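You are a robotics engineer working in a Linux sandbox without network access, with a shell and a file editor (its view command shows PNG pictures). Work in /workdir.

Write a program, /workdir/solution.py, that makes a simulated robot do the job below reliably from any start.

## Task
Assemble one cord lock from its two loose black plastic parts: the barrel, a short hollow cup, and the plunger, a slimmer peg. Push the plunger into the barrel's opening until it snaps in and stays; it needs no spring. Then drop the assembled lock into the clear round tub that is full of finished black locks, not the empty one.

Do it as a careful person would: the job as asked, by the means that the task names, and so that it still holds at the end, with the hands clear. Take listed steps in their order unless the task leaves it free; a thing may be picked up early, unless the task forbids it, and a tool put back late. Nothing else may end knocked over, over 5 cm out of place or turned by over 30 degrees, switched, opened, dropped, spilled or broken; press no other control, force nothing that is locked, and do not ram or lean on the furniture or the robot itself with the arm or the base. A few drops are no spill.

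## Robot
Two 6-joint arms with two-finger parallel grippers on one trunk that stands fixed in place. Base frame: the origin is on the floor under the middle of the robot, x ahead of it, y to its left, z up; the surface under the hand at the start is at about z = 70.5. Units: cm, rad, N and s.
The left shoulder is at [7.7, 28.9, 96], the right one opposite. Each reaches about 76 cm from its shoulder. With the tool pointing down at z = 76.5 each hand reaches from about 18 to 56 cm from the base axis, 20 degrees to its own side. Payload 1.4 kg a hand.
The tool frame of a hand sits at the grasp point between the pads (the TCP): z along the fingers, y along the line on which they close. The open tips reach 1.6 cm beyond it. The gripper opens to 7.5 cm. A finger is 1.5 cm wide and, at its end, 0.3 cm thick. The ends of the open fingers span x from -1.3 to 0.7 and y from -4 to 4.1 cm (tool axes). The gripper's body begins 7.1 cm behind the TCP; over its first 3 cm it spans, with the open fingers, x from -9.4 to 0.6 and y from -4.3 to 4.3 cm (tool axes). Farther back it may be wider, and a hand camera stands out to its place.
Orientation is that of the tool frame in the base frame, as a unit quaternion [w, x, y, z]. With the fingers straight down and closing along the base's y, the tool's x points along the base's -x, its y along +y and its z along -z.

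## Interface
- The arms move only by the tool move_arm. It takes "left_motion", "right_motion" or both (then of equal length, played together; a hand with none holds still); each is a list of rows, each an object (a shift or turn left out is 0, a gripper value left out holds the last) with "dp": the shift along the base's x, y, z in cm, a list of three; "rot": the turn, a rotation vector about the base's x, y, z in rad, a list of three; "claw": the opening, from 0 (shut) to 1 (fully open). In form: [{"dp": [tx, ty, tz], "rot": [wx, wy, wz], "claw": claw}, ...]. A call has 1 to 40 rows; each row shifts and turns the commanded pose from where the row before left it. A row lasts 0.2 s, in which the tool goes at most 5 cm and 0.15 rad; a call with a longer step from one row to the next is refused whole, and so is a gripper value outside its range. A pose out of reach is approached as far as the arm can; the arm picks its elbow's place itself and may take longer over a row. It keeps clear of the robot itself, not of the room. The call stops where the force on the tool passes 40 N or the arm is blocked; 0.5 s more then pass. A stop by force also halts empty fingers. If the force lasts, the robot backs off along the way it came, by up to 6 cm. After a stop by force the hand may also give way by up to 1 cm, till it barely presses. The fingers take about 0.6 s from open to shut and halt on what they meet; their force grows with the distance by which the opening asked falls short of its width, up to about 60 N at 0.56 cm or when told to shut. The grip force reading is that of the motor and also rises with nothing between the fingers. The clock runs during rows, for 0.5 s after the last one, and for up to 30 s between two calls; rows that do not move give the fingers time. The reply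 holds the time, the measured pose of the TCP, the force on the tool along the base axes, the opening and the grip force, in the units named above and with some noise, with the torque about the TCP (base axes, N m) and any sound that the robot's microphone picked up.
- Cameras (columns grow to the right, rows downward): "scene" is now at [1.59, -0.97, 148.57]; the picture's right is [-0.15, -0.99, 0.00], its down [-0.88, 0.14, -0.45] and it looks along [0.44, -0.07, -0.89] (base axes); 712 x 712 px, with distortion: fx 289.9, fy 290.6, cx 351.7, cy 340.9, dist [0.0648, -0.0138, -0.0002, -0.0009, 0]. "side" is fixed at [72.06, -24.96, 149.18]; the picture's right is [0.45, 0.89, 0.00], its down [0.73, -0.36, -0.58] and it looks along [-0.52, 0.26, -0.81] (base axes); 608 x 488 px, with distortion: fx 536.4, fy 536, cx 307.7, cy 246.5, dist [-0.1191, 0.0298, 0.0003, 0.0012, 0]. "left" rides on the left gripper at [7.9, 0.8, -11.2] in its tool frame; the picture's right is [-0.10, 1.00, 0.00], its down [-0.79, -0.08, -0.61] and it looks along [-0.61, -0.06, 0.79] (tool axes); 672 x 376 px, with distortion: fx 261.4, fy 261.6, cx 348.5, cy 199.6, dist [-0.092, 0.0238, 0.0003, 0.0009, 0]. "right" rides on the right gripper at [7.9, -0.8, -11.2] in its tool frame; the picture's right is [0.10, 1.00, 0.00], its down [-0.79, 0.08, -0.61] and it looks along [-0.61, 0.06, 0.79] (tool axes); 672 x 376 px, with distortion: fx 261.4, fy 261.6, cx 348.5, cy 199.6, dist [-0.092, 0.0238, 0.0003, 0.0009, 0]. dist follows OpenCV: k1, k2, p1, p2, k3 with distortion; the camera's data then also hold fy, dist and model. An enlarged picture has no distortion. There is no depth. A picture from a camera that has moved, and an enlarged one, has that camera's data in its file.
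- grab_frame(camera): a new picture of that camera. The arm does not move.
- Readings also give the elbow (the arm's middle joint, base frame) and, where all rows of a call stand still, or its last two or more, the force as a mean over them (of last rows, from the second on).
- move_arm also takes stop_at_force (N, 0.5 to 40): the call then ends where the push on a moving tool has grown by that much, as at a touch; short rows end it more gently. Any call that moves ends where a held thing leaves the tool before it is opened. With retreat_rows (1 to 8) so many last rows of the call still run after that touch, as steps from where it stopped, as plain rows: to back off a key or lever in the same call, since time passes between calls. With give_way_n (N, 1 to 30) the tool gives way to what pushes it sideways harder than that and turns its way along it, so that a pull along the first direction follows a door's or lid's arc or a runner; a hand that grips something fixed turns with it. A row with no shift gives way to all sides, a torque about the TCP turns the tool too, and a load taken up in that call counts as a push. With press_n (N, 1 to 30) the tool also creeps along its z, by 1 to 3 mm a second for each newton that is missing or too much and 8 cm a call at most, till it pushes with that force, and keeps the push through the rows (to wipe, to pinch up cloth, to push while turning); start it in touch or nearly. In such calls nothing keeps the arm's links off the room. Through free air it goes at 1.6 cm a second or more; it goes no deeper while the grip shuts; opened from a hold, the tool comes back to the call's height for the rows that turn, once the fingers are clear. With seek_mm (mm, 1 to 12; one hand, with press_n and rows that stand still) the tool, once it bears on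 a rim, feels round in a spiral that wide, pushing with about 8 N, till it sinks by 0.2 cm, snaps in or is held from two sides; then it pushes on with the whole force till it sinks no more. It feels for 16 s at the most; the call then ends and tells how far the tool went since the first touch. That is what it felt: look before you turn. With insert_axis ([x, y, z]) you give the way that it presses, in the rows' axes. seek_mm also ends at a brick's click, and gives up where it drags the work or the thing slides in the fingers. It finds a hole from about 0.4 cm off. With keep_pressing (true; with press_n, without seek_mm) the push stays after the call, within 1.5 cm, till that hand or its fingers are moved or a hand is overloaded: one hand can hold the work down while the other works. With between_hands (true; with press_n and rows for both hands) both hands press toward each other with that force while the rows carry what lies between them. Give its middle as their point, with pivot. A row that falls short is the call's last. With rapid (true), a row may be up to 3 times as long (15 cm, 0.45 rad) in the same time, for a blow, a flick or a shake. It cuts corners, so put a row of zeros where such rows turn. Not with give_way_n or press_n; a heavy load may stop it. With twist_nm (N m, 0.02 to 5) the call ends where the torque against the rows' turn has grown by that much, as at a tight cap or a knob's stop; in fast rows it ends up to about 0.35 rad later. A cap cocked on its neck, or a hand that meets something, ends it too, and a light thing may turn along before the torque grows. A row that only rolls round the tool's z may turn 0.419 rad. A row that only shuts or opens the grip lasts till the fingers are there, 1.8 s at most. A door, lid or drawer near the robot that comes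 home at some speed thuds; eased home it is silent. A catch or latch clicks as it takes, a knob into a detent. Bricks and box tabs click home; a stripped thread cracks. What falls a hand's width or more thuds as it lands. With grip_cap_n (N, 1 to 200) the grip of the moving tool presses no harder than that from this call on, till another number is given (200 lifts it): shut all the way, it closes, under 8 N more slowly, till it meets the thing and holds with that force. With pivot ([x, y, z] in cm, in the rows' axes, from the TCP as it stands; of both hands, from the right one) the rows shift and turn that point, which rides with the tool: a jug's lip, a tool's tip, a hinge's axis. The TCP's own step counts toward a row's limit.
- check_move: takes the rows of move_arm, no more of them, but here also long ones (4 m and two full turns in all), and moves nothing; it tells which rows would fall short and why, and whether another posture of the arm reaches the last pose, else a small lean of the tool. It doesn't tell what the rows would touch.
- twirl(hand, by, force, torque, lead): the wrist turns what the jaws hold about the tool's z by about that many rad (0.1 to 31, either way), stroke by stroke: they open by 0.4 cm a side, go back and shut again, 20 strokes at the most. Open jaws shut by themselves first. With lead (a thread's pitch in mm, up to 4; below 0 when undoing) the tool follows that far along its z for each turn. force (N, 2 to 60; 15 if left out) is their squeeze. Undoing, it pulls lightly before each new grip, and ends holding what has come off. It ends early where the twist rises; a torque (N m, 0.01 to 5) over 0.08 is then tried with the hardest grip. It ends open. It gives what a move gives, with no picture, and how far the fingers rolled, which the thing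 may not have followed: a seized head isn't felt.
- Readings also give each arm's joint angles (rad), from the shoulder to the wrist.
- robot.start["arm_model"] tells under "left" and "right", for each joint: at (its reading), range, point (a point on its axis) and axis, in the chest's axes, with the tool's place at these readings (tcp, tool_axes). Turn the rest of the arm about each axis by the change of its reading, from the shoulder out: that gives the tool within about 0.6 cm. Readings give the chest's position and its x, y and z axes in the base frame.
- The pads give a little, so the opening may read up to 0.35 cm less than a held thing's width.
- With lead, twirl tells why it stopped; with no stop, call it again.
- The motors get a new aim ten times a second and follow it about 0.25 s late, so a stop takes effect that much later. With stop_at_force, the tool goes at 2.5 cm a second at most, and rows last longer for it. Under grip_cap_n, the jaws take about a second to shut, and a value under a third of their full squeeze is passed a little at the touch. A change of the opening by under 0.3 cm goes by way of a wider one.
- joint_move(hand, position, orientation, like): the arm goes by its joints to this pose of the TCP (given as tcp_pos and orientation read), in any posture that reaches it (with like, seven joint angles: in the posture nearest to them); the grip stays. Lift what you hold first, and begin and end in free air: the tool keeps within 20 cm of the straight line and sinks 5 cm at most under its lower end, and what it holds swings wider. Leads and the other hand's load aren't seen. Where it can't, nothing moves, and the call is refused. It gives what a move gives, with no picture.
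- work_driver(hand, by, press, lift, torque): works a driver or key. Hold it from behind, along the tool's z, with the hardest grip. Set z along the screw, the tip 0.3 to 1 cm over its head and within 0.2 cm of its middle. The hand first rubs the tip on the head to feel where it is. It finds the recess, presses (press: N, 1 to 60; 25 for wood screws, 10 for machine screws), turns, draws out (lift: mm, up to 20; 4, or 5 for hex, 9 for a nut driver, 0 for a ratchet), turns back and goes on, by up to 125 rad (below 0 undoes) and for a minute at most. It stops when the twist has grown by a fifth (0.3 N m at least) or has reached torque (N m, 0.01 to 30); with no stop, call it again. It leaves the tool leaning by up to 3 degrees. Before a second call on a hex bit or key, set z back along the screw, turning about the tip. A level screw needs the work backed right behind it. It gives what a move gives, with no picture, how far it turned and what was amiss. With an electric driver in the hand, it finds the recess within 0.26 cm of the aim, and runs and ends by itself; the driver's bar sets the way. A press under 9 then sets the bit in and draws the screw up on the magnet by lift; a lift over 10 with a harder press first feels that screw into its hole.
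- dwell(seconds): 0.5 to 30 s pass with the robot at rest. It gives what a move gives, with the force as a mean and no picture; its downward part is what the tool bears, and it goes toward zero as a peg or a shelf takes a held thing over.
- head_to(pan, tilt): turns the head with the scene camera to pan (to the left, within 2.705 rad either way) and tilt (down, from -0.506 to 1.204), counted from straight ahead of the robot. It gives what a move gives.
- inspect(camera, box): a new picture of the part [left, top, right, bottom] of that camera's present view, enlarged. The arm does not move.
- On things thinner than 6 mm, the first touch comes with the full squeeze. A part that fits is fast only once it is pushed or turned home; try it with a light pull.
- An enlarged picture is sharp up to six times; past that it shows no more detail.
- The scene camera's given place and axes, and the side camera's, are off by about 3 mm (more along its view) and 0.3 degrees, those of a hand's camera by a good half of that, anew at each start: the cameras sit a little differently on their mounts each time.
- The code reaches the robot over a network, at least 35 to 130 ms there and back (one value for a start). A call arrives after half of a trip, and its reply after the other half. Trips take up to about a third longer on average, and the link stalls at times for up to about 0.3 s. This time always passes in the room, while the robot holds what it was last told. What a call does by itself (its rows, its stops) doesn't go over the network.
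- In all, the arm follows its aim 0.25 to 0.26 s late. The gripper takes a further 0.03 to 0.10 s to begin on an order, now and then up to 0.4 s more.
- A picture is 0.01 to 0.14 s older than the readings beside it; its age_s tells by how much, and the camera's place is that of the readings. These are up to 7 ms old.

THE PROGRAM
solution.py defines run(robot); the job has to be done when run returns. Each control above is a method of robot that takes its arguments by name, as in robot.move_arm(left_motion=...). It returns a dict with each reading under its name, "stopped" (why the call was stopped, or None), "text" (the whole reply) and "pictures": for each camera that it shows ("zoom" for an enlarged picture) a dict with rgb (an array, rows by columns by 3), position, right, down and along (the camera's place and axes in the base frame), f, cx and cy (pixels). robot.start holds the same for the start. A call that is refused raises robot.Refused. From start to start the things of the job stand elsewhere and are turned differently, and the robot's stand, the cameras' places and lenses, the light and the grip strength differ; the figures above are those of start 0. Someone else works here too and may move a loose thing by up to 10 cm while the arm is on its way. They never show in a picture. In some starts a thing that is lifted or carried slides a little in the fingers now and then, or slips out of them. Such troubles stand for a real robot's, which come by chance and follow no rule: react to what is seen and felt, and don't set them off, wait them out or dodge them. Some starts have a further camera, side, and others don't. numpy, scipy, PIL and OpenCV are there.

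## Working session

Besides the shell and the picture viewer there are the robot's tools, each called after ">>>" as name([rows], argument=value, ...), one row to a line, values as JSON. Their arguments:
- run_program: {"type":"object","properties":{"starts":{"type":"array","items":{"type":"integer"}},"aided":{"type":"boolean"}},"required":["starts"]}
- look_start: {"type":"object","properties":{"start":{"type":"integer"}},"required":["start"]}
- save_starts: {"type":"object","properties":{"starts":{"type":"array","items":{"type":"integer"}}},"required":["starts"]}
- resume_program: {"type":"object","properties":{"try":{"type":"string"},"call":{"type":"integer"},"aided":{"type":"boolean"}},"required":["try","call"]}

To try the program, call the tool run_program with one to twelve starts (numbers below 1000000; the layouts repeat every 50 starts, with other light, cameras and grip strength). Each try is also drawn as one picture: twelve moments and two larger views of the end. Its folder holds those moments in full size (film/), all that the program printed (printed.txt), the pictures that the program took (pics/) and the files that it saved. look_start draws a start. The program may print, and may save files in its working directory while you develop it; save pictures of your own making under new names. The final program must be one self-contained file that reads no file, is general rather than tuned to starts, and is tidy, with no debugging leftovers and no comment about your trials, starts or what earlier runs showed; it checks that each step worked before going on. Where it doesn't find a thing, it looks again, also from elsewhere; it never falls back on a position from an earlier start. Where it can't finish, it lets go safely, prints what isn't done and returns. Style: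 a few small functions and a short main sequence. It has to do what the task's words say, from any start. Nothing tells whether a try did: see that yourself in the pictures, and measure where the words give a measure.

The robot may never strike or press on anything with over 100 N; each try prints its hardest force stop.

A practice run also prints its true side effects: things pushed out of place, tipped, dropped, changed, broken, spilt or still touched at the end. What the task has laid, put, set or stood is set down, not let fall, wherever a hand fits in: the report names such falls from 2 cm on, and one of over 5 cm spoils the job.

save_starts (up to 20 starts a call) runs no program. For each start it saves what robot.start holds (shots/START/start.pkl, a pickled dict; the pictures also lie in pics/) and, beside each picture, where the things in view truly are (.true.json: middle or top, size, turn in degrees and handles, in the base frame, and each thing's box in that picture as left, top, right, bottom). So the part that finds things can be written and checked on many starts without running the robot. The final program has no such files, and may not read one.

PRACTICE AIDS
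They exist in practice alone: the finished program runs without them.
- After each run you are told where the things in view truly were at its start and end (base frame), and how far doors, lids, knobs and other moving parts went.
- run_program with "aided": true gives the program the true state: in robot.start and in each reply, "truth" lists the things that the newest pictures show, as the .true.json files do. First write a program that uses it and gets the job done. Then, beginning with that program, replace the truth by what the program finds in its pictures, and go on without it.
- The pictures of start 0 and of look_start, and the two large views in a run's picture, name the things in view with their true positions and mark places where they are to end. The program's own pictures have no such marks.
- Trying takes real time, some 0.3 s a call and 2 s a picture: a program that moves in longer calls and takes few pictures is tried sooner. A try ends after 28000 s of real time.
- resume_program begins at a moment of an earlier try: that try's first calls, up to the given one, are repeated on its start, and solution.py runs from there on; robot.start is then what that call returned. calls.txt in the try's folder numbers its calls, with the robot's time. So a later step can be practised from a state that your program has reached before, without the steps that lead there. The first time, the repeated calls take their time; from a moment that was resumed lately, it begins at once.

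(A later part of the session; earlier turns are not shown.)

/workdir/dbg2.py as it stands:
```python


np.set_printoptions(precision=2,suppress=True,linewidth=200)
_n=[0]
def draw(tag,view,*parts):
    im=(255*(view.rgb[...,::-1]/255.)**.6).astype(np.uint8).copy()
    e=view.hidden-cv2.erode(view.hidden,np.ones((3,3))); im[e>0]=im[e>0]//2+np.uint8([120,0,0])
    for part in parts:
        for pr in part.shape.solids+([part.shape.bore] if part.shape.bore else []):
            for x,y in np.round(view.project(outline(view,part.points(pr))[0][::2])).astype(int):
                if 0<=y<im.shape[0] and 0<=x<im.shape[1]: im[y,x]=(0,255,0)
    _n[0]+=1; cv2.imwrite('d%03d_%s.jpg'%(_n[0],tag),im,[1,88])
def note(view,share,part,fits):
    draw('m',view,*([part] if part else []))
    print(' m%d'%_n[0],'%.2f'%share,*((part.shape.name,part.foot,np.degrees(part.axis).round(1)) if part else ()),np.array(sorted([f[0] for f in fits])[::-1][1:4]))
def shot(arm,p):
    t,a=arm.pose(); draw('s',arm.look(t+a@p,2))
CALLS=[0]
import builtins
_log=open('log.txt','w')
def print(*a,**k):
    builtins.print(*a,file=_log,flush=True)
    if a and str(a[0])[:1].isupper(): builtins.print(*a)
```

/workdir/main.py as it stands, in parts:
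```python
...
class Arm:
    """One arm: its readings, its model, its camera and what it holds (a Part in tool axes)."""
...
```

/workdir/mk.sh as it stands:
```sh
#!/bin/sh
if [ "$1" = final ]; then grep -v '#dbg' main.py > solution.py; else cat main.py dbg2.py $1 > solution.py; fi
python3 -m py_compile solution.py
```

>>> run_program(starts=[3,5,7,9,12,15,16,17,18,19,20,21])

```text
start 3: the program ran to its end; ended at 93 s after 94 calls; force stops 0; side effects: none; picture: runs/026_start3/film.png
truly, at the start (base frame, cm): lock barrel middle [58.0, 4.7, 71.2], turned 105.0 degrees; tub of cord locks middle [47.7, -18.1, 73.8], turned 145.0 degrees; bag of springs middle [45.4, -40.2, 71.7]
truly, at the end (base frame, cm): lock barrel middle [47.2, -18.5, 75.2], turned 85.0 degrees; tub of cord locks middle [47.7, -18.1, 73.8], turned 145.0 degrees; bag of springs middle [45.4, -40.2, 71.7]; tally count key middle [50.6, -62.7, 72.6], slid to -0.0 (shut 0.0, open 0.2); tally counter middle [52.0, -63.5, 71.5], turned -90.0 degrees
truly, parts that move: tally count key slides from 0 (shut) to 2 (open) mm: -0 at the start, -0 to -0 on the way, -0 at the end; kitchen scale tare button slides from 0 (shut) to 2 (open) mm: -0 at the start, -0 to -0 on the way, -0 at the end; lock spring coils slides from 0 (shut) to 7 (open) mm: 0 at the start, 0 to 0 on the way, 0 at the end; tally reset key slides from 0 (shut) to 2 (open) mm: -0 at the start, -0 to -0 on the way, -0 at the end
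HEARD snap 73.1
DONE

start 5: the program ran to its end; ended at 59 s after 51 calls; force stops 0; side effects: none; picture: runs/026_start5/film.png
truly, at the start (base frame, cm): lock barrel middle [47.0, 4.2, 71.2], turned -146.0 degrees; tub of cord locks middle [31.4, -17.3, 73.8], turned 167.0 degrees; empty clear tub middle [56.2, -20.5, 73.8], turned -90.0 degrees; bag of springs middle [35.4, -45.2, 71.7]; lock plunger middle [54.5, -5.0, 71.2], turned -90.0 degrees; kitchen scale tare button middle [56.9, -44.0, 72.4], slid to -0.0 (shut 0.0, open 0.2); kitchen scale middle [65.5, -38.5, 71.4], turned -90.0 degrees
truly, at the end (base frame, cm): lock barrel middle [26.6, -16.5, 74.0], turned 44.0 degrees; tub of cord locks middle [31.4, -17.3, 73.8], turned 167.0 degrees; bag of springs middle [35.4, -45.2, 71.7]; tally count key middle [40.6, -67.7, 72.6], slid to -0.0 (shut 0.0, open 0.2); tally counter middle [42.0, -68.5, 71.5], turned -90.0 degrees; lock plunger middle [26.6, -16.2, 74.8], turned 106.0 degrees; kitchen scale tare button middle [56.9, -44.0, 72.4], slid to -0.0 (shut 0.0, open 0.2)
truly, parts that move: kitchen scale tare button slides from 0 (shut) to 2 (open) mm: -0 at the start, -0 to -0 on the way, -0 at the end; tally count key slides from 0 (shut) to 2 (open) mm: -0 at the start, -0 to -0 on the way, -0 at the end; lock spring coils slides from 0 (shut) to 7 (open) mm: 0 at the start, 0 to 0 on the way, 0 at the end
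HEARD snap 41.0
DONE

start 7: the program ran to its end; ended at 73 s after 64 calls; force stops 0; side effects: none; picture: runs/026_start7/film.png
truly, at the start (base frame, cm): lock barrel middle [46.5, 16.9, 71.2], turned -141.0 degrees; tub of cord locks middle [38.7, -21.6, 73.8], turned 93.0 degrees; empty clear tub middle [61.2, -20.5, 73.8], turned -90.0 degrees; bag of springs middle [40.4, -45.2, 71.7]; lock plunger middle [59.5, -5.0, 71.2], turned -90.0 degrees; kitchen scale tare button middle [61.9, -44.0, 72.4], slid to -0.0 (shut 0.0, open 0.2)
truly, at the end (base frame, cm): lock barrel middle [34.8, -24.6, 74.9], turned 53.0 degrees; tub of cord locks middle [38.7, -21.6, 73.8], turned 93.0 degrees; bag of springs middle [40.4, -45.2, 71.7]; lock plunger middle [34.2, -24.2, 75.3], turned 96.0 degrees; tally count key middle [45.6, -67.7, 72.6], slid to -0.0 (shut 0.0, open 0.2); tally counter middle [47.0, -68.5, 71.5], turned -90.0 degrees
truly, parts that move: kitchen scale tare button slides from 0 (shut) to 2 (open) mm: -0 at the start, -0 to -0 on the way, -0 at the end; tally count key slides from 0 (shut) to 2 (open) mm: -0 at the start, -0 to -0 on the way, -0 at the end; tally reset key slides from 0 (shut) to 2 (open) mm: -0 at the start, -0 to -0 on the way, -0 at the end; lock spring coils slides from 0 (shut) to 7 (open) mm: 0 at the start, 0 to 0 on the way, 0 at the end
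HEARD snap 52.9
DONE

start 9: the program crashed; ended at 310 s after 413 calls; force stops 0; side effects: plunger is still touched; picture: runs/026_start9/film.png
truly, at the start (base frame, cm): lock barrel middle [36.0, 9.6, 71.2], turned -129.0 degrees; tub of cord locks middle [38.6, -12.1, 73.8], turned 90.0 degrees; empty clear tub middle [61.2, -20.5, 73.8], turned -90.0 degrees; lock plunger middle [59.5, -5.0, 71.2], turned -90.0 degrees; bag of springs middle [40.4, -45.2, 71.7]
truly, at the end (base frame, cm): lock barrel middle [30.8, 13.0, 71.2], turned -131.0 degrees; tub of cord locks middle [38.6, -12.1, 73.8], turned 90.0 degrees; lock plunger middle [27.6, 24.5, 88.6], turned -65.0 degrees; bag of springs middle [40.4, -45.2, 71.7]; lock spring coils middle [42.9, -2.7, 70.7], slid to 0.0 (shut 0.0, open 0.7); lock spring middle [43.4, -2.5, 70.7], turned -77.0 degrees; lock spring coils middle [43.3, -3.3, 70.7], slid to 0.0 (shut 0.0, open 0.7); lock spring middle [43.8, -3.4, 70.7], turned -103.0 degrees; lock spring coils middle [42.9, -3.9, 70.7], slid to 0.0 (shut 0.0, open 0.7); lock spring middle [43.4, -4.1, 70.7], turned -108.0 degrees; tally count key middle [45.6, -67.7, 72.6], slid to -0.0 (shut 0.0, open 0.2); lock spring coils middle [55.4, 3.6, 70.7], slid to 0.0 (shut 0.0, open 0.7); lock spring middle [55.9, 3.5, 70.7], turned -99.0 degrees; lock spring middle [55.1, 1.7, 70.7], turned 43.0 degrees; lock spring coils middle [55.9, 2.6, 70.7], slid to 0.0 (shut 0.0, open 0.7); tally counter middle [47.0, -68.5, 71.5], turned -90.0 degrees
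truly, parts that move: tally count key slides from 0 (shut) to 2 (open) mm: -0 at the start, -0 to -0 on the way, -0 at the end; tally reset key slides from 0 (shut) to 2 (open) mm: -0 at the start, -0 to -0 on the way, -0 at the end; kitchen scale tare button slides from 0 (shut) to 2 (open) mm: -0 at the start, -0 to -0 on the way, -0 at the end; lock spring coils slides from 0 (shut) to 7 (open) mm: 0 at the start, 0 to 0 on the way, 0 at the end
MISS 0
MISS 0
MISS -0.15
MISS 0.15
MISS 0
MISS -0.25
MISS 0.25
MISS 0
SETBACK the plunger does not snap in 302.6
SETBACK the arm stopped: out of reach 305.7
SETBACK the arm stopped: out of reach 309.2
Traceback (most recent call last):
  File "solution.py", line 695, in run
    park(arm)
    ~~~~^^^^^
  File "solution.py", line 489, in park
    arm.move(above, (np.array([22, 50 * side, TABLE + 28]), attitude(0.9 * side, 0.1)), step=4)
    ~~~~~~~~^^^^^^^^^^^^^^^^^^^^^^^^^^^^^^^^^^^^^^^^^^^^^^^^^^^^^^^^^^^^^^^^^^^^^^^^^^^^^^^^^^^
  File "solution.py", line 369, in move
    raise Setback(f"the arm stopped: {self.reply['stopped'] or 'out of reach'}")
<run_path>.Setback: the arm stopped: out of reach

During handling of the above exception, another exception occurred:

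Traceback (most recent call last):
  File "solution.py", line 711, in run
    arm.rise(3, step=1)
    ~~~~~~~~^^^^^^^^^^^
  File "solution.py", line 373, in rise
    self.move((np.r_[tcp[:2], self.pose()[0][2] + height], axes), **options)
    ~~~~~~~~~^^^^^^^^^^^^^^^^^^^^^^^^^^^^^^^^^^^^^^^^^^^^^^^^^^^^^^^^^^^^^^^
  File "solution.py", line 369, in move
    raise Setback(f"the arm stopped: {self.reply['stopped'] or 'out of reach'}")
<run_path>.Setback: the arm stopped: out of reach

start 12: the program ran to its end; ended at 67 s after 62 calls; force stops 0; side effects: none; picture: runs/026_start12/film.png
truly, at the start (base frame, cm): lock barrel middle [34.3, 6.9, 71.2], turned -176.0 degrees; tub of cord locks middle [35.0, -11.9, 73.8], turned -75.0 degrees; bag of springs middle [40.4, -40.2, 71.7]; empty clear tub middle [61.2, -15.5, 73.8], turned -90.0 degrees; lock plunger middle [59.5, 0.0, 71.2], turned -90.0 degrees; kitchen scale tare button middle [61.9, -39.0, 72.4], slid to -0.0 (shut 0.0, open 0.2)
truly, at the end (base frame, cm): lock barrel middle [35.4, -11.6, 75.4], turned 171.0 degrees; tub of cord locks middle [35.0, -11.9, 73.8], turned -75.0 degrees; bag of springs middle [40.4, -40.2, 71.7]; tally count key middle [45.6, -62.7, 72.6], slid to -0.0 (shut 0.0, open 0.2); tally counter middle [47.0, -63.5, 71.5], turned -90.0 degrees
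truly, parts that move: kitchen scale tare button slides from 0 (shut) to 2 (open) mm: -0 at the start, -0 to -0 on the way, -0 at the end; tally count key slides from 0 (shut) to 2 (open) mm: -0 at the start, -0 to -0 on the way, -0 at the end; tally reset key slides from 0 (shut) to 2 (open) mm: -0 at the start, -0 to -0 on the way, -0 at the end; lock spring coils slides from 0 (shut) to 7 (open) mm: 0 at the start, 0 to 0 on the way, 0 at the end
HEARD snap 49.9
DONE

start 15: the program ran to its end; ended at 119 s after 110 calls; force stops 0; side effects: none; picture: runs/026_start15/film.png
truly, at the start (base frame, cm): lock barrel middle [55.2, 2.4, 71.2], turned -102.0 degrees; tub of cord locks middle [46.2, -16.1, 73.8], turned 86.0 degrees; bag of springs middle [40.4, -40.2, 71.7]; empty clear tub middle [61.2, -15.5, 73.8], turned -90.0 degrees; lock plunger middle [59.5, 0.0, 71.2], turned -90.0 degrees; kitchen scale tare button middle [61.9, -39.0, 72.4], slid to -0.0 (shut 0.0, open 0.2)
truly, at the end (base frame, cm): lock barrel middle [44.0, -12.5, 74.6], turned -74.0 degrees; tub of cord locks middle [46.2, -16.1, 73.8], turned 86.0 degrees; bag of springs middle [40.4, -40.2, 71.7]; tally count key middle [45.6, -62.7, 72.6], slid to -0.0 (shut 0.0, open 0.2); tally counter middle [47.0, -63.5, 71.5], turned -90.0 degrees
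truly, parts that move: kitchen scale tare button slides from 0 (shut) to 2 (open) mm: -0 at the start, -0 to -0 on the way, -0 at the end; tally count key slides from 0 (shut) to 2 (open) mm: -0 at the start, -0 to -0 on the way, -0 at the end; tally reset key slides from 0 (shut) to 2 (open) mm: -0 at the start, -0 to -0 on the way, -0 at the end; lock spring coils slides from 0 (shut) to 7 (open) mm: 0 at the start, 0 to 0 on the way, 0 at the end
SETBACK the fingers do not come to rest at the plunger's head 39.1
HEARD snap 100.7
DONE

start 16: the program ran to its end; ended at 122 s after 112 calls; force stops 0; side effects: none; picture: runs/026_start16/film.png
truly, at the start (base frame, cm): lock barrel middle [44.7, -7.4, 71.2], turned 24.0 degrees; tub of cord locks middle [40.6, -25.1, 73.8], turned 32.0 degrees; bag of springs middle [40.4, -45.2, 71.7]; empty clear tub middle [61.2, -20.5, 73.8], turned -90.0 degrees; lock plunger middle [59.5, -5.0, 71.2], turned -90.0 degrees; kitchen scale tare button middle [61.9, -44.0, 72.4], slid to -0.0 (shut 0.0, open 0.2)
truly, at the end (base frame, cm): lock barrel middle [43.6, -22.8, 74.3], turned -129.0 degrees; tub of cord locks middle [40.6, -25.1, 73.8], turned 32.0 degrees; bag of springs middle [40.4, -45.2, 71.7]; tally count key middle [45.6, -67.7, 72.6], slid to -0.0 (shut 0.0, open 0.2); tally counter middle [47.0, -68.5, 71.5], turned -90.0 degrees; lock plunger middle [44.2, -22.3, 74.1], turned -36.0 degrees
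truly, parts that move: kitchen scale tare button slides from 0 (shut) to 2 (open) mm: -0 at the start, -0 to -0 on the way, -0 at the end; tally count key slides from 0 (shut) to 2 (open) mm: -0 at the start, -0 to -0 on the way, -0 at the end; tally reset key slides from 0 (shut) to 2 (open) mm: -0 at the start, -0 to -0 on the way, -0 at the end; lock spring coils slides from 0 (shut) to 7 (open) mm: 0 at the start, 0 to 0 on the way, 0 at the end
SETBACK the fingers do not come to rest at the plunger's head 40.4
HEARD snap 103.1
DONE

start 17: the program ran to its end; ended at 87 s after 80 calls; force stops 0; side effects: none; picture: runs/026_start17/film.png
truly, at the start (base frame, cm): lock barrel middle [42.4, 20.0, 71.2], turned 0.0 degrees; tub of cord locks middle [45.8, -20.7, 73.8], turned -176.0 degrees; empty clear tub middle [61.2, -15.5, 73.8], turned -90.0 degrees; bag of springs middle [40.4, -40.2, 71.7]; lock plunger middle [59.5, 0.0, 71.2], turned -90.0 degrees
truly, at the end (base frame, cm): lock barrel middle [46.7, -20.1, 75.4], turned -68.0 degrees; tub of cord locks middle [45.8, -20.7, 73.8], turned -176.0 degrees; bag of springs middle [40.4, -40.2, 71.7]; tally count key middle [45.6, -62.7, 72.6], slid to -0.0 (shut 0.0, open 0.2); tally counter middle [47.0, -63.5, 71.5], turned -90.0 degrees; lock plunger middle [46.6, -20.2, 76.2], turned -111.0 degrees
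truly, parts that move: tally count key slides from 0 (shut) to 2 (open) mm: -0 at the start, -0 to -0 on the way, -0 at the end; tally reset key slides from 0 (shut) to 2 (open) mm: -0 at the start, -0 to -0 on the way, -0 at the end; kitchen scale tare button slides from 0 (shut) to 2 (open) mm: -0 at the start, -0 to -0 on the way, -0 at the end; lock spring coils slides from 0 (shut) to 7 (open) mm: 0 at the start, 0 to 0 on the way, 0 at the end; press ram slides from 0 (shut) to 48 (open) mm: -0 at the start, -0 to -0 on the way, -0 at the end
HEARD snap 66.9
DONE

start 18: the program ran to its end; ended at 88 s after 87 calls; force stops 0; side effects: none; picture: runs/026_start18/film.png
truly, at the start (base frame, cm): lock barrel middle [50.8, 5.6, 71.2], turned -117.0 degrees; tub of cord locks middle [45.9, -10.3, 73.8], turned 131.0 degrees; bag of springs middle [45.4, -35.2, 71.7]; lock plunger middle [64.5, 5.0, 71.2], turned -90.0 degrees
truly, at the end (base frame, cm): lock barrel middle [46.8, -10.1, 75.5], turned -75.0 degrees; tub of cord locks middle [45.9, -10.3, 73.8], turned 131.0 degrees; bag of springs middle [45.4, -35.2, 71.7]; tally count key middle [50.6, -57.7, 72.6], slid to -0.0 (shut 0.0, open 0.2); tally counter middle [52.0, -58.5, 71.5], turned -90.0 degrees
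truly, parts that move: tally count key slides from 0 (shut) to 2 (open) mm: -0 at the start, -0 to -0 on the way, -0 at the end; tally reset key slides from 0 (shut) to 2 (open) mm: -0 at the start, -0 to -0 on the way, -0 at the end; lock spring coils slides from 0 (shut) to 7 (open) mm: 0 at the start, 0 to 0 on the way, 0 at the end; kitchen scale tare button slides from 0 (shut) to 2 (open) mm: -0 at the start, -0 to -0 on the way, -0 at the end
HEARD snap 69.5
DONE

start 19: the program ran to its end; ended at 71 s after 66 calls; force stops 0; side effects: none; picture: runs/026_start19/film.png
truly, at the start (base frame, cm): lock barrel middle [33.2, 17.6, 71.2], turned -94.0 degrees; tub of cord locks middle [31.6, -13.7, 73.8], turned -136.0 degrees; lock plunger middle [54.5, 0.0, 71.2], turned -90.0 degrees; empty clear tub middle [56.2, -15.5, 73.8], turned -90.0 degrees; bag of springs middle [35.4, -40.2, 71.7]
truly, at the end (base frame, cm): lock barrel middle [32.1, -13.3, 75.5], turned -138.0 degrees; tub of cord locks middle [31.6, -13.7, 73.8], turned -136.0 degrees; bag of springs middle [35.4, -40.2, 71.7]; tally count key middle [40.6, -62.7, 72.6], slid to -0.0 (shut 0.0, open 0.2); tally counter middle [42.0, -63.5, 71.5], turned -90.0 degrees; lock plunger middle [31.7, -13.2, 76.2], turned -126.0 degrees; kitchen scale tare button middle [56.9, -39.0, 72.4], slid to -0.0 (shut 0.0, open 0.2)
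truly, parts that move: tally count key slides from 0 (shut) to 2 (open) mm: -0 at the start, -0 to -0 on the way, -0 at the end; tally reset key slides from 0 (shut) to 2 (open) mm: -0 at the start, -0 to -0 on the way, -0 at the end; kitchen scale tare button slides from 0 (shut) to 2 (open) mm: -0 at the start, -0 to -0 on the way, -0 at the end; lock spring coils slides from 0 (shut) to 7 (open) mm: 0 at the start, 0 to 0 on the way, 0 at the end
HEARD snap 53.6
DONE

start 20: the program ran to its end; ended at 270 s after 318 calls; force stops 0; side effects: plunger is still touched; picture: runs/026_start20/film.png
truly, at the start (base frame, cm): lock barrel middle [60.2, 8.4, 71.2], turned 85.0 degrees; tub of cord locks middle [39.1, -9.5, 73.8], turned 145.0 degrees; bag of springs middle [40.4, -40.2, 71.7]; empty clear tub middle [61.2, -15.5, 73.8], turned -90.0 degrees; lock plunger middle [59.5, 0.0, 71.2], turned -90.0 degrees
truly, at the end (base frame, cm): lock barrel middle [48.2, 22.0, 71.3], turned 108.0 degrees; tub of cord locks middle [39.1, -9.5, 73.8], turned 145.0 degrees; lock plunger middle [21.7, 49.3, 97.0], turned -20.0 degrees; bag of springs middle [40.4, -40.2, 71.7]; tally count key middle [45.6, -62.7, 72.6], slid to -0.0 (shut 0.0, open 0.2); tally counter middle [47.0, -63.5, 71.5], turned -90.0 degrees
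truly, parts that move: tally count key slides from 0 (shut) to 2 (open) mm: -0 at the start, -0 to -0 on the way, -0 at the end; tally reset key slides from 0 (shut) to 2 (open) mm: -0 at the start, -0 to -0 on the way, -0 at the end; kitchen scale tare button slides from 0 (shut) to 2 (open) mm: -0 at the start, -0 to -0 on the way, -0 at the end; lock spring coils slides from 0 (shut) to 7 (open) mm: 0 at the start, 0 to 0 on the way, 0 at the end
SETBACK the fingers do not come to rest at the plunger's head 38.5
HEARD snap 85.1
HEARD pop 87.5
MISS 0
MISS 0
MISS -0.15
MISS 0.15
SETBACK the barrel does not stand where it was seen 173.2
MISS 0
SETBACK the barrel has gone from under the plunger 241.9
SETBACK the barrel has gone from under the plunger 264.9

start 21: the program ran to its end; ended at 67 s after 63 calls; force stops 0; side effects: none; picture: runs/026_start21/film.png
truly, at the start (base frame, cm): lock barrel middle [38.1, 10.9, 71.2], turned 77.0 degrees; tub of cord locks middle [40.0, -15.7, 73.8], turned -91.0 degrees; empty clear tub middle [56.2, -20.5, 73.8], turned -90.0 degrees; bag of springs middle [35.4, -45.2, 71.7]; lock plunger middle [54.5, -5.0, 71.2], turned -90.0 degrees
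truly, at the end (base frame, cm): lock barrel middle [41.7, -13.2, 75.3], turned 79.0 degrees; tub of cord locks middle [40.0, -15.7, 73.8], turned -91.0 degrees; bag of springs middle [35.4, -45.2, 71.7]; tally count key middle [40.6, -67.7, 72.6], slid to -0.0 (shut 0.0, open 0.2); tally counter middle [42.0, -68.5, 71.5], turned -90.0 degrees; kitchen scale tare button middle [56.9, -44.0, 72.4], slid to -0.0 (shut 0.0, open 0.2)
truly, parts that move: tally count key slides from 0 (shut) to 2 (open) mm: -0 at the start, -0 to -0 on the way, -0 at the end; tally reset key slides from 0 (shut) to 2 (open) mm: -0 at the start, -0 to -0 on the way, -0 at the end; kitchen scale tare button slides from 0 (shut) to 2 (open) mm: -0 at the start, -0 to -0 on the way, -0 at the end; lock spring coils slides from 0 (shut) to 7 (open) mm: 0 at the start, 0 to 0 on the way, 0 at the end
HEARD snap 48.4
DONE
```

```bash
cd /workdir; grep -v '^ m\|^ held\|^spot' runs/026_start9/log.txt | head -60 | cut -c1-150; grep '^ m\|^ held' runs/026_start9/log.txt | head -24 | cut -c1-120
```

```text
tip [ 0.03 -0.12  0.04] 0.006920477812423248
grip error [ 0.65 -0.16  1.57] lag [ 0.36 -0.04  0.73] tilt 0.7
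grip error [-0.16  0.12 -0.07] lag [0.3 0.1 0.7] tilt 0.7
grip error [-0.03 -0.09  0.12] lag [0.36 0.05 0.75] tilt 0.7
grip error [-0.15 -0.03 -0.03] lag [0.3  0.02 0.72] tilt 0.7
lean 0.2
entry ahead 0.084 radial -0.484 side 0.207 calls 18 [ 1.12 -0.17  2.38]
entry ahead 0.600 radial -0.121 side 0.149 calls 24 [ 1.12 -0.17  2.38]
entry ahead 0.300 radial 0.063 side 0.150 calls 26 [ 1.12 -0.17  2.38]
entry ahead 0.419 radial 0.171 side 0.077 calls 27 [ 1.12 -0.17  2.37]
entry ahead 0.429 radial -0.056 side -0.081 calls 35 [ 1.13 -0.16  2.36]
entry ahead 0.436 radial -0.134 side -0.084 calls 36 [ 1.12 -0.16  2.37]
entry ahead 0.410 radial 0.081 side -0.042 calls 43 [ 1.13 -0.16  2.37]
entry ahead 0.470 radial 0.054 side -0.044 calls 44 [ 1.13 -0.17  2.36]
entry ahead 0.476 radial 0.060 side -0.041 calls 45 [ 1.13 -0.16  2.36]
entry ahead 0.478 radial 0.058 side -0.039 calls 46 [ 1.13 -0.16  2.36]
depth 0.243 far -0.491 aside -0.001 share 1.00 angle 5.9 [-0.02 -0.    0.03]
MISS 0
lean 0.2
entry ahead 0.744 radial -0.261 side 0.045 calls 53 [ 1.13 -0.16  2.36]
entry ahead 0.479 radial 0.021 side -0.004 calls 58 [ 1.12 -0.16  2.37]
depth 0.219 far -0.548 aside -0.016 share 1.00 angle 7.2 [-0.   -0.    0.01]
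MISS 0
lean 0.2
entry ahead 1.103 radial -0.230 side 0.057 calls 66 [ 1.13 -0.16  2.35]
entry ahead 0.582 radial 0.116 side 0.085 calls 70 [ 1.13 -0.16  2.37]
entry ahead 0.737 radial 0.066 side -0.069 calls 76 [ 1.12 -0.16  2.37]
entry ahead 0.528 radial -0.015 side -0.053 calls 77 [ 1.12 -0.16  2.37]
entry ahead 0.527 radial -0.009 side -0.052 calls 78 [ 1.13 -0.16  2.37]
entry ahead 0.359 radial -0.073 side 0.040 calls 81 [ 1.13 -0.16  2.36]
depth 0.611 far -0.502 aside 0.015 share 0.62 angle 6.6 [-0.   -0.    0.01]
MISS -0.15
lean 0.2
entry ahead 1.062 radial -0.020 side -0.033 calls 92 [ 1.13 -0.16  2.35]
entry ahead 0.707 radial 0.074 side 0.013 calls 99 [ 1.13 -0.16  2.36]
entry ahead 0.060 radial 0.028 side 0.137 calls 106 [ 1.13 -0.16  2.36]
entry ahead 0.034 radial 0.018 side 0.136 calls 107 [ 1.13 -0.16  2.36]
entry ahead -0.019 radial 0.170 side 0.003 calls 115 [ 1.13 -0.16  2.36]
entry ahead 0.578 radial -0.022 side -0.024 calls 119 [ 1.13 -0.16  2.37]
depth 0.363 far -0.570 aside 0.015 share 1.00 angle 8.0 [-0.01 -0.    0.02]
MISS 0.15
lean 0.2
entry ahead 0.952 radial -0.135 side 0.005 calls 126 [ 1.13 -0.16  2.36]
entry ahead 0.701 radial 0.154 side 0.033 calls 132 [ 1.12 -0.16  2.39]
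entry ahead 0.495 radial 0.010 side 0.052 calls 137 [ 1.13 -0.16  2.36]
entry ahead 0.497 radial 0.015 side 0.054 calls 138 [ 1.13 -0.16  2.36]
entry ahead 0.495 radial 0.011 side 0.054 calls 139 [ 1.13 -0.16  2.36]
entry ahead 0.498 radial 0.019 side 0.054 calls 140 [ 1.13 -0.16  2.36]
entry ahead 0.640 radial 0.050 side -0.044 calls 141 [ 1.13 -0.16  2.37]
entry ahead 0.429 radial 0.003 side -0.065 calls 143 [ 1.13 -0.16  2.36]
entry ahead 0.423 radial -0.013 side -0.065 calls 144 [ 1.13 -0.16  2.37]
entry ahead 0.420 radial -0.019 side -0.064 calls 145 [ 1.12 -0.16  2.37]
entry ahead 0.417 radial -0.023 side -0.061 calls 146 [ 1.13 -0.16  2.37]
entry ahead 0.230 radial 0.056 side -0.056 calls 147 [ 1.13 -0.16  2.36]
entry ahead 0.319 radial -0.084 side 0.076 calls 148 [ 1.12 -0.16  2.37]
entry ahead 0.339 radial -0.003 side 0.073 calls 149 [ 1.13 -0.16  2.36]
entry ahead 0.318 radial -0.079 side 0.079 calls 150 [ 1.13 -0.16  2.36]
entry ahead 0.318 radial -0.076 side 0.079 calls 151 [ 1.13 -0.16  2.36]
entry ahead 0.479 radial -0.046 side 0.010 calls 153 [ 1.13 -0.16  2.36]
depth 0.599 far -0.572 aside 0.014 share 0.68 angle 6.9 [ 0. -0. -0.]
 m1 0.97 plunger [59.72 -6.01 70.47] [ 0.6  1.2 57.3] []
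 m2 0.91 plunger [59.5  -5.86 70.63] [-0.   2.6 57.2] []
 m3 0.93 plunger [59.52 -5.79 70.68] [ 0.   2.8 57.2] []
 m4 0.89 plunger [59.55 -5.72 70.66] [ 0.2  2.8 57.2] []
 m5 0.92 plunger [59.55 -5.71 70.65] [ 0.1  2.8 57.2] []
 m6 1.00 plunger [58.99 -5.44 72.68] [ 2.2  0.4 57.3] []
 held [ 1.1  -0.17  2.41] [-0.65  0.01 -0.76] width 0.94
 m7 1.00 barrel [36.13  8.8  70.39] [ 1.5  1.  57.3] []
 m8 0.87 barrel [35.9   8.84 70.53] [ 2.   0.9 57.3] []
 m9 1.00 plunger [36.28  8.38 72.08] [-7.5  7.3 56.3] []
 held [ 1.12 -0.17  2.38] [-0.66  0.01 -0.75] width 0.94
 m10 0.91 barrel [35.84  9.07 70.52] [ 1.5  2.1 57.2] []
 m11 1.00 plunger [36.28  8.67 72.4 ] [-6.6  6.1 56.6] []
 held [ 1.12 -0.17  2.38] [-0.66  0.01 -0.75] width 0.94
 m12 0.93 barrel [35.93  9.1  70.52] [ 1.2  2.2 57.2] []
 m13 1.00 plunger [36.02  8.93 72.22] [-5.8  5.3 56.8] []
 held [ 1.12 -0.17  2.38] [-0.67  0.01 -0.75] width 0.94
 m14 0.94 barrel [35.92  9.09 70.53] [ 1.2  2.3 57.2] []
 m15 1.00 plunger [36.04  9.   72.29] [-5.7  5.1 56.8] []
 held [ 1.12 -0.17  2.37] [-0.67  0.01 -0.74] width 0.94
 m16 0.93 barrel [35.93  9.07 70.51] [ 1.3  2.3 57.2] []
 m17 1.00 plunger [36.33  8.98 72.27] [-6.4  5.2 56.7] []
 held [ 1.13 -0.16  2.36] [-0.67  0.01 -0.74] width 0.94
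 m18 0.93 barrel [35.88  9.05 70.49] [ 1.3  2.2 57.2] []
```

```bash
cd /workdir; grep -v '^spot' runs/026_start20/log.txt | head -90 | cut -c1-150
```

```text
tip [ 0.17  0.02 -0.06] 0.0029999788200892608
 m1 0.98 plunger [59.67 -0.63 70.36] [ 0.1  0.1 57.3] []
 m2 0.81 plunger [59.49 -0.57 70.54] [-0.8  0.8 57.3] []
grip error [ 0.36 -0.02  1.63] lag [0.19 0.07 0.77] tilt 0.6
 m3 0.85 plunger [59.5  -0.59 70.51] [-0.8  0.9 57.3] []
grip error [ 0.14 -0.26  0.45] lag [ 0.35 -0.08  1.07] tilt 0.6
 m4 0.75 plunger [59.44 -0.51 70.55] [-0.3  0.5 57.3] []
grip error [-0.21 -0.08 -0.3 ] lag [ 0.18 -0.02  0.83] tilt 0.6
 m5 0.78 plunger [59.55 -0.53 70.52] [-0.8  0.8 57.3] []
grip error [-0.19 -0.09 -0.03] lag [ 0.15 -0.05  0.76] tilt 0.6
 m6 0.81 plunger [59.56 -0.47 70.53] [-0.8  0.9 57.3] []
grip error [-0.16 -0.12  0.06] lag [ 0.08 -0.05  0.8 ] tilt 0.6
 m7 0.78 plunger [59.62 -0.39 70.51] [-1.   0.9 57.3] []
grip error [-0.12 -0.13  0.05] lag [ 0.07 -0.05  0.81] tilt 0.6
 m8 0.76 plunger [59.62 -0.37 70.52] [-0.9  0.9 57.3] []
grip error [ 0.   -0.2   0.01] lag [ 0.11 -0.14  0.81] tilt 0.6
 m9 0.79 plunger [59.61 -0.39 70.54] [-0.9  0.8 57.3] []
grip error [ 0.02 -0.2   0.18] lag [ 0.15 -0.29  0.93] tilt 0.6
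SETBACK the fingers do not come to rest at the plunger's head 38.5
 m10 0.99 plunger [59.63 -0.67 70.38] [ 0.1  0.4 57.3] []
 m11 0.86 plunger [59.51 -0.64 70.53] [-0.9  0.9 57.3] []
grip error [0.17 0.17 1.22] lag [ 0.21 -0.05  0.95] tilt 0.6
 m12 0.82 plunger [59.5  -0.54 70.48] [-0.8  0.9 57.3] []
grip error [-0.05 -0.02 -0.05] lag [0.22 0.03 0.87] tilt 0.6
 m13 1.00 plunger [58.98 -0.42 72.79] [ 1.8  0.7 57.3] []
 held [ 1.13 -0.04  2.29] [-0.57  0.02 -0.82] width 0.94
 m14 0.99 barrel [60.68  7.94 70.28] [-0.1  0.1 57.3] []
lean 0.2
 m15 0.94 barrel [60.42  7.85 70.41] [-0.5  0.4 57.3] []
 m16 1.00 plunger [61.17  7.49 72.73] [-10.7   4.7  56.1] []
 held [ 1.15 -0.04  2.25] [-0.57  0.02 -0.82] width 0.94
entry ahead 1.458 radial 0.361 side 0.053 calls 34 [ 1.15 -0.04  2.25]
 m17 0.91 barrel [60.42  7.9  70.42] [-0.6  0.5 57.3] []
 m18 1.00 plunger [60.73  7.72 72.2 ] [-9.7  4.1 56.3] []
 held [ 1.14 -0.04  2.26] [-0.57  0.02 -0.82] width 0.94
entry ahead 0.521 radial 0.067 side 0.050 calls 36 [ 1.14 -0.04  2.26]
 m19 0.89 barrel [60.43  7.9  70.4 ] [-0.6  0.6 57.3] []
 m20 1.00 plunger [60.72  7.73 72.08] [-9.5  4.3 56.3] []
 held [ 1.15 -0.04  2.25] [-0.57  0.02 -0.82] width 0.94
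entry ahead 0.318 radial -0.087 side 0.053 calls 37 [ 1.15 -0.04  2.25]
 m21 0.86 barrel [60.39  7.91 70.43] [-0.7  0.8 57.3] []
 m22 1.00 plunger [60.72  7.72 72.09] [-9.5  4.3 56.3] []
 held [ 1.15 -0.04  2.24] [-0.57  0.02 -0.82] width 0.94
entry ahead 0.286 radial -0.155 side 0.056 calls 38 [ 1.15 -0.04  2.24]
 m23 0.89 barrel [60.47  7.89 70.46] [-0.8  0.6 57.3] []
 m24 0.98 plunger [60.63  7.82 72.04] [-9.2  3.8 56.4] []
 held [ 1.13 -0.04  2.28] [-0.57  0.02 -0.82] width 0.94
entry ahead 0.152 radial -0.074 side 0.013 calls 46 [ 1.13 -0.04  2.28]
 m25 0.99 barrel [60.05  8.08 70.51] [-1.   0.4 57.3] []
depth 0.568 far -0.235 aside -0.003 share 0.57 angle 6.9 [-0.01  0.    0.01]
 m27 0.98 barrel [59.52  8.32 70.28] [-0.7  0.6 57.3] []
depth 0.577 far -0.159 aside -0.009 share 0.57 angle 0.8 [ 0.01  0.   -0.01]
HEARD snap 85.1
pressed [ 0.11 -0.08 -8.  ] [-0.3 -0.2  7.9] snap
HEARD pop 87.5
 m29 0.90 barrel [59.81  8.18 70.39] [-1.   0.1 57.3] []
depth 0.554 far -0.200 aside -0.026 share 0.60 angle 0.7 [ 0.03  0.   -0.04]
 m31 0.00 []
 m32 0.94 plunger [59.26  8.49 73.32] [ 0.8 -0.2 57.3] []
 held [ 1.14 -0.04  2.28] [-0.57  0.02 -0.82] width 0.94
MISS 0
 m33 1.00 barrel [59.09  7.9  70.38] [ 0.2  0.  57.3] []
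lean 0.2
 m34 0.93 barrel [58.25  7.09 70.45] [ 0.   0.4 57.3] []
 m35 1.00 plunger [59.75  7.62 72.96] [-10.6   4.5  56.1] []
 held [ 1.16 -0.03  2.24] [-0.57  0.02 -0.82] width 0.94
entry ahead 1.820 radial 0.307 side -1.069 calls 56 [ 1.16 -0.03  2.24]
 m36 0.95 barrel [58.29  7.14 70.43] [ 0.4  0.2 57.3] []
 m37 1.00 plunger [58.72  7.35 72.1 ] [-8.3  5.3 56.4] []
 held [ 1.15 -0.04  2.25] [-0.57  0.02 -0.82] width 0.94
entry ahead 0.330 radial -0.041 side -0.355 calls 60 [ 1.15 -0.04  2.25]
 m38 0.96 barrel [58.29  6.94 70.43] [ 0.4  0.5 57.3] []
 m39 1.00 plunger [58.5   7.05 71.98] [-7.4  6.1 56.5] []
 held [ 1.14 -0.04  2.28] [-0.57  0.02 -0.82] width 0.94
entry ahead 0.098 radial -0.063 side -0.170 calls 63 [ 1.14 -0.04  2.28]
 m40 0.95 barrel [58.26  6.93 70.45] [ 0.4  0.6 57.3] []
 m41 1.00 plunger [58.49  7.03 71.99] [-7.4  6.  56.5] []
 held [ 1.14 -0.04  2.27] [-0.58  0.02 -0.82] width 0.94
entry ahead 0.074 radial -0.109 side -0.163 calls 64 [ 1.14 -0.04  2.27]
 m42 0.95 barrel [58.31  6.78 70.5 ] [ 0.1  0.3 57.3] []
 m43 1.00 plunger [58.79  6.68 72.28] [-7.9  6.6 56.4] []
 held [ 1.15 -0.03  2.26] [-0.58  0.02 -0.81] width 0.94
entry ahead 0.497 radial -0.072 side -0.083 calls 80 [ 1.15 -0.03  2.26]
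 m44 0.93 barrel [58.33  6.77 70.49] [ 0.1  0.3 57.3] []
 m45 1.00 plunger [58.79  6.68 72.28] [-7.6  6.5 56.4] []
 held [ 1.15 -0.03  2.26] [-0.58  0.02 -0.81] width 0.94
entry ahead 0.509 radial -0.040 side -0.084 calls 81 [ 1.15 -0.03  2.26]
 m46 0.94 barrel [58.32  6.77 70.49] [-0.   0.4 57.3] []
 m47 1.00 plunger [58.77  6.68 72.28] [-7.5  6.3 56.4] []
 held [ 1.16 -0.03  2.25] [-0.59  0.02 -0.81] width 0.94
```

```bash
cd /workdir; grep -v '^spot\|^ held\|^ m.*plunger' runs/026_start20/log.txt | sed -n 62,175p | awk '/^ m/{b=$0; sub(/.*barrel /,"",b); sub(/\].*/,"]",b); next}{sub(/ calls.*/,""); print $0, b}' | cut -c1-130; for s in 3 5 7 12 15 16 17 18 19 21; do echo $s $(grep '^depth' runs/026_start$s/log.txt | awk '{printf "%s/%s ", $2,$4}'); done
```

```text
entry ahead 0.893 radial 0.042 side 0.011 [56.13  7.61 70.44]
entry ahead 0.140 radial -0.184 side 0.010 [56.15  7.64 70.47]
entry ahead 0.159 radial -0.056 side 0.024 [56.2   7.54 70.48]
depth 0.523 far -0.098 aside -0.003 share 0.68 angle 8.5 [ 0. -0.  0.] [55.5   7.9  70.55]
depth 0.550 far -0.004 aside -0.003 share 0.53 angle 1.1 [-0.02 -0.    0.04] [54.77  8.1  70.35]
MISS -0.15  m67 0.00 []
lean 0.2 [54.33  7.17 69.71]
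entry ahead -0.113 radial -1.501 side -0.306 [53.13  7.26 70.47]
entry ahead 0.677 radial -0.684 side -0.281 [52.34  7.59 70.5 ]
entry ahead 0.485 radial 0.081 side -0.064 [52.37  7.54 70.48]
entry ahead 0.492 radial 0.076 side -0.060 [52.36  7.56 70.47]
entry ahead 0.499 radial 0.069 side -0.059 [52.34  7.57 70.47]
entry ahead 0.498 radial 0.053 side -0.010 [52.31  7.55 70.51]
depth 0.418 far -0.070 aside -0.028 share 0.72 angle 2.9 [-0.02 -0.    0.04] [51.81  7.82 70.5 ]
depth 0.573 far -0.048 aside -0.008 share 0.55 angle 1.2 [-0.02 -0.01  0.04] [51.07  8.02 70.37]
MISS 0.15  m86 0.00 []
SETBACK the barrel does not stand where it was seen 173.2 [53.5   7.   68.03]
lean 0.2 [50.25  8.42 70.26]
entry ahead 1.494 radial 0.174 side 0.309 [50.16  8.47 70.41]
entry ahead 0.402 radial -0.011 side 0.111 [50.24  8.41 70.41]
entry ahead 0.428 radial 0.070 side 0.106 [50.33  8.5  70.39]
entry ahead 0.439 radial 0.111 side -0.084 [50.28  8.41 70.37]
entry ahead 0.138 radial -0.120 side -0.071 [50.28  8.42 70.38]
entry ahead 0.306 radial -0.088 side -0.072 [50.27  8.37 70.37]
entry ahead 0.270 radial -0.165 side -0.068 [50.22  8.4  70.38]
entry ahead 0.186 radial -0.084 side 0.027 [50.35  8.46 70.45]
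depth 0.380 far -0.448 aside 0.025 share 0.82 angle 6.8 [ 0.03  0.   -0.04] [50.02  8.53 70.36]
depth 0.598 far -0.108 aside -0.001 share 0.55 angle 1.4 [-0.01  0.01  0.02] [49.    9.   70.33]
MISS 0  m110 0.00 []
lean 0.2 [48.49  9.58 70.05]
entry ahead 1.109 radial -0.572 side 0.260 [47.75 10.05 70.38]
entry ahead 0.276 radial -0.341 side 0.507 [47.62 10.57 70.44]
entry ahead 0.685 radial 0.049 side 0.908 [47.79 11.22 70.45]
entry ahead 0.707 radial 0.087 side 1.178 [48.11 12.06 70.4 ]
SETBACK the barrel has gone from under the plunger 241.9  m121 0.00 []
lean 0.2 [49.23 16.98 70.14]
entry ahead 1.329 radial -0.139 side 0.869 [49.18 17.85 70.27]
SETBACK the barrel has gone from under the plunger 264.9  m125 0.00 []
3 0.482/-0.037 0.582/0.035 0.701/-0.109 0.686/0.018
5 0.529/-0.253 0.583/-0.104 0.639/-0.131 0.637/-0.067
7 0.451/0.026 0.574/0.094 0.695/0.024 0.690/0.060
12 0.323/-0.155 0.571/-0.005 0.697/-0.016 0.696/0.000
15 0.283/-0.119 0.571/-0.169 0.698/-0.169 0.687/-0.014
16 0.430/-0.196 0.602/-0.144 0.712/-0.184 0.707/-0.146
17 0.498/-0.332 0.601/-0.123 0.691/0.030 0.695/0.024
18 0.608/-0.273 0.627/-0.156 0.708/-0.127 0.712/-0.115
19 0.331/-0.291 0.711/-0.222 0.708/-0.161
21 0.404/-0.230 0.597/-0.227 0.711/-0.168 0.713/-0.102
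```

View /workdir/runs/026_start20/film.png

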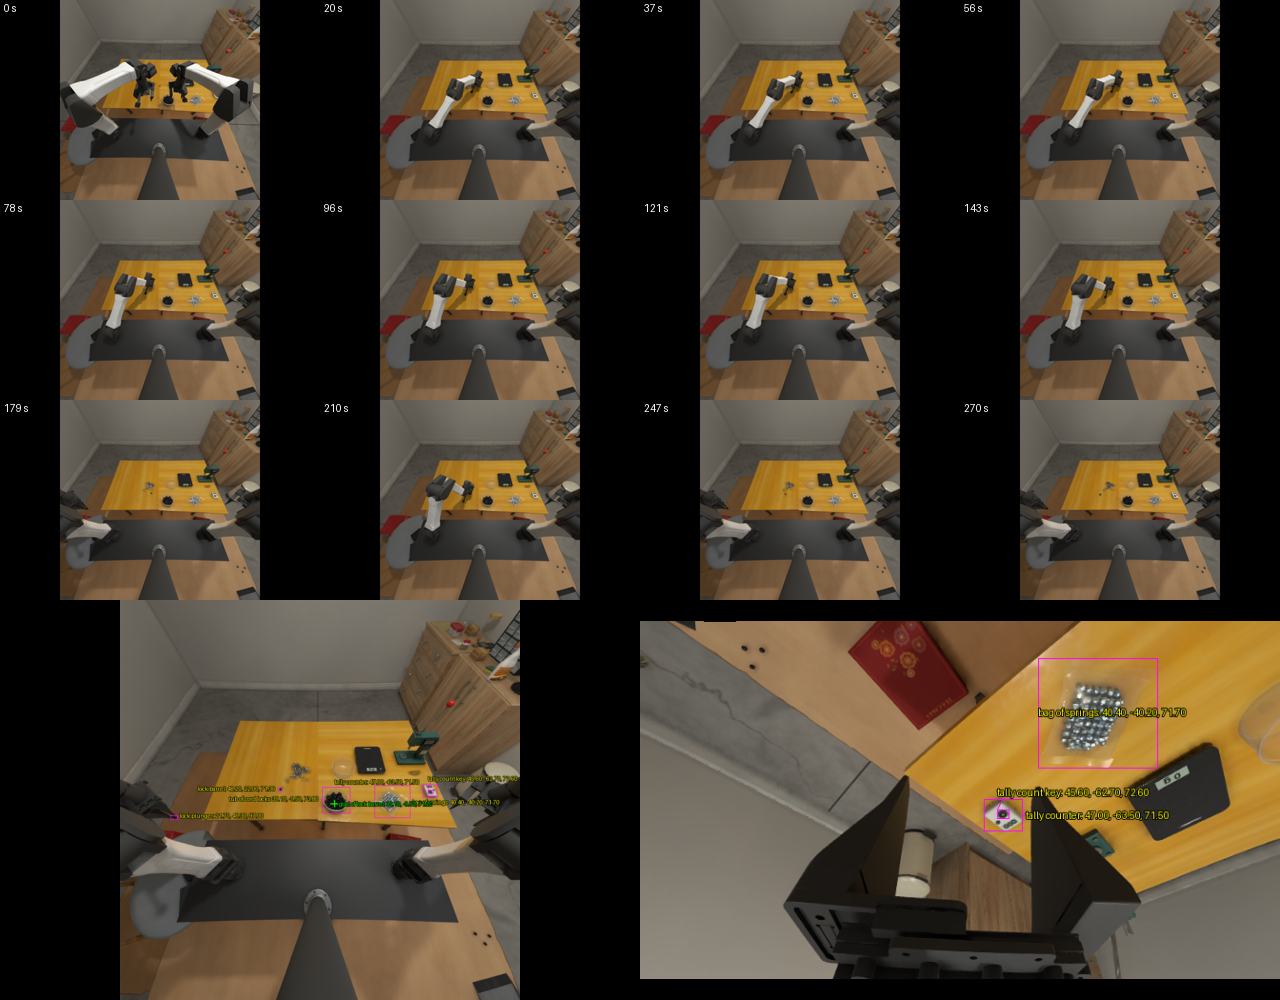

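```bash
cd /workdir; grep -n ' 8[0-9]\.[0-9] s' runs/026_start20/calls.txt; cat > e_x.py <<'E'

def run(robot):
    arm = Arm(robot, "left")
    print("T", robot.start["text"][:300], [ (t["name"], t.get("middle")) for t in robot.start.get("truth",[]) if "lock" in t["name"] and "spring" not in t["name"]])
    print("T", robot.start.get("truth")[:1])
E
./mk.sh e_x.py; python3 crop.py v/a.png 4 runs/026_start20/d02[5-9]*.jpg runs/026_start20/d03[01]*.jpg; cat crop.py
```

```text
77:77 82.1 s move_arm
78:78 82.1 s inspect
79:79 85.1 s move_arm
80:80 87.5 s move_arm
81:81 87.5 s inspect
82:82 89.3 s move_arm
83:83 89.4 s inspect
84:84 89.4 s inspect
85:85 89.5 s inspect
import sys,cv2,numpy as np,os
out,cols=sys.argv[1],int(sys.argv[2]); ims=[]
for f in sys.argv[3:]:
    im=cv2.imread(f); h,w=im.shape[:2]; im=im[:, w//2-120:w//2+120].copy()
    cv2.putText(im,os.path.basename(f)[:-4],(4,14),0,.5,(0,255,0),1); ims.append(im)
h=max(i.shape[0] for i in ims); w=240; rows=(len(ims)+cols-1)//cols
M=np.zeros((rows*h,cols*w,3),np.uint8)
for k,im in enumerate(ims): M[k//cols*h:k//cols*h+im.shape[0],k%cols*w:k%cols*w+w]=im
cv2.imwrite(out,M)
```

View /workdir/v/a.png

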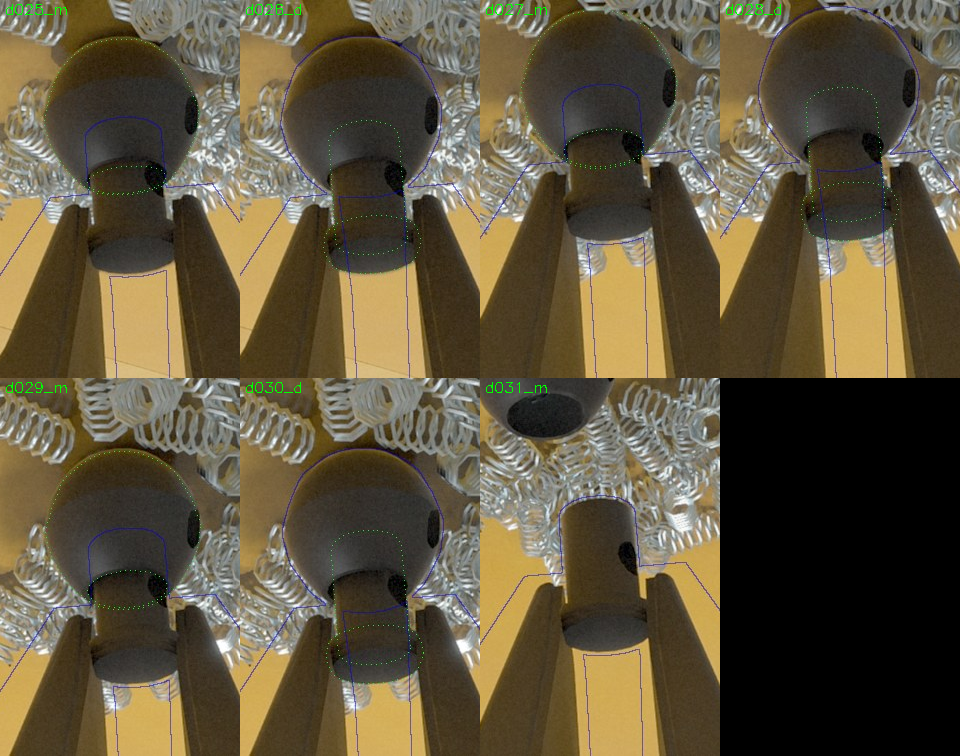

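```bash
cd /workdir; cat > e_x.py <<'E'

def run(robot):
    def tell(tag, r):
        tr=[(t["name"][5:], t.get("middle"), t.get("tilt")) for t in r.get("truth",[]) if t["name"] in("lock barrel","lock plunger")]
        print("T", tag, r["left_tcp_pos"], r["left_wrist_force"], r.get("heard"), r["stopped"], tr)
    tell("start", robot.start)
    r = robot.move_arm(left_motion=[{"dp":[0,0,0]}]*10); tell("wait", r)
    p = robot.grab_frame(camera="left"); print("T", [t for t in p.get("truth",[]) if t["name"] in("lock barrel","lock plunger")])
    for i in range(9):
        r = robot.move_arm(left_motion=[{"dp":[0,0,0.5]}]); tell("up", r)
    p = robot.grab_frame(camera="left"); print("T", [t for t in p.get("truth",[]) if t["name"] in("lock barrel","lock plunger")])
E
./mk.sh e_x.py
```

```text
(no output)
```

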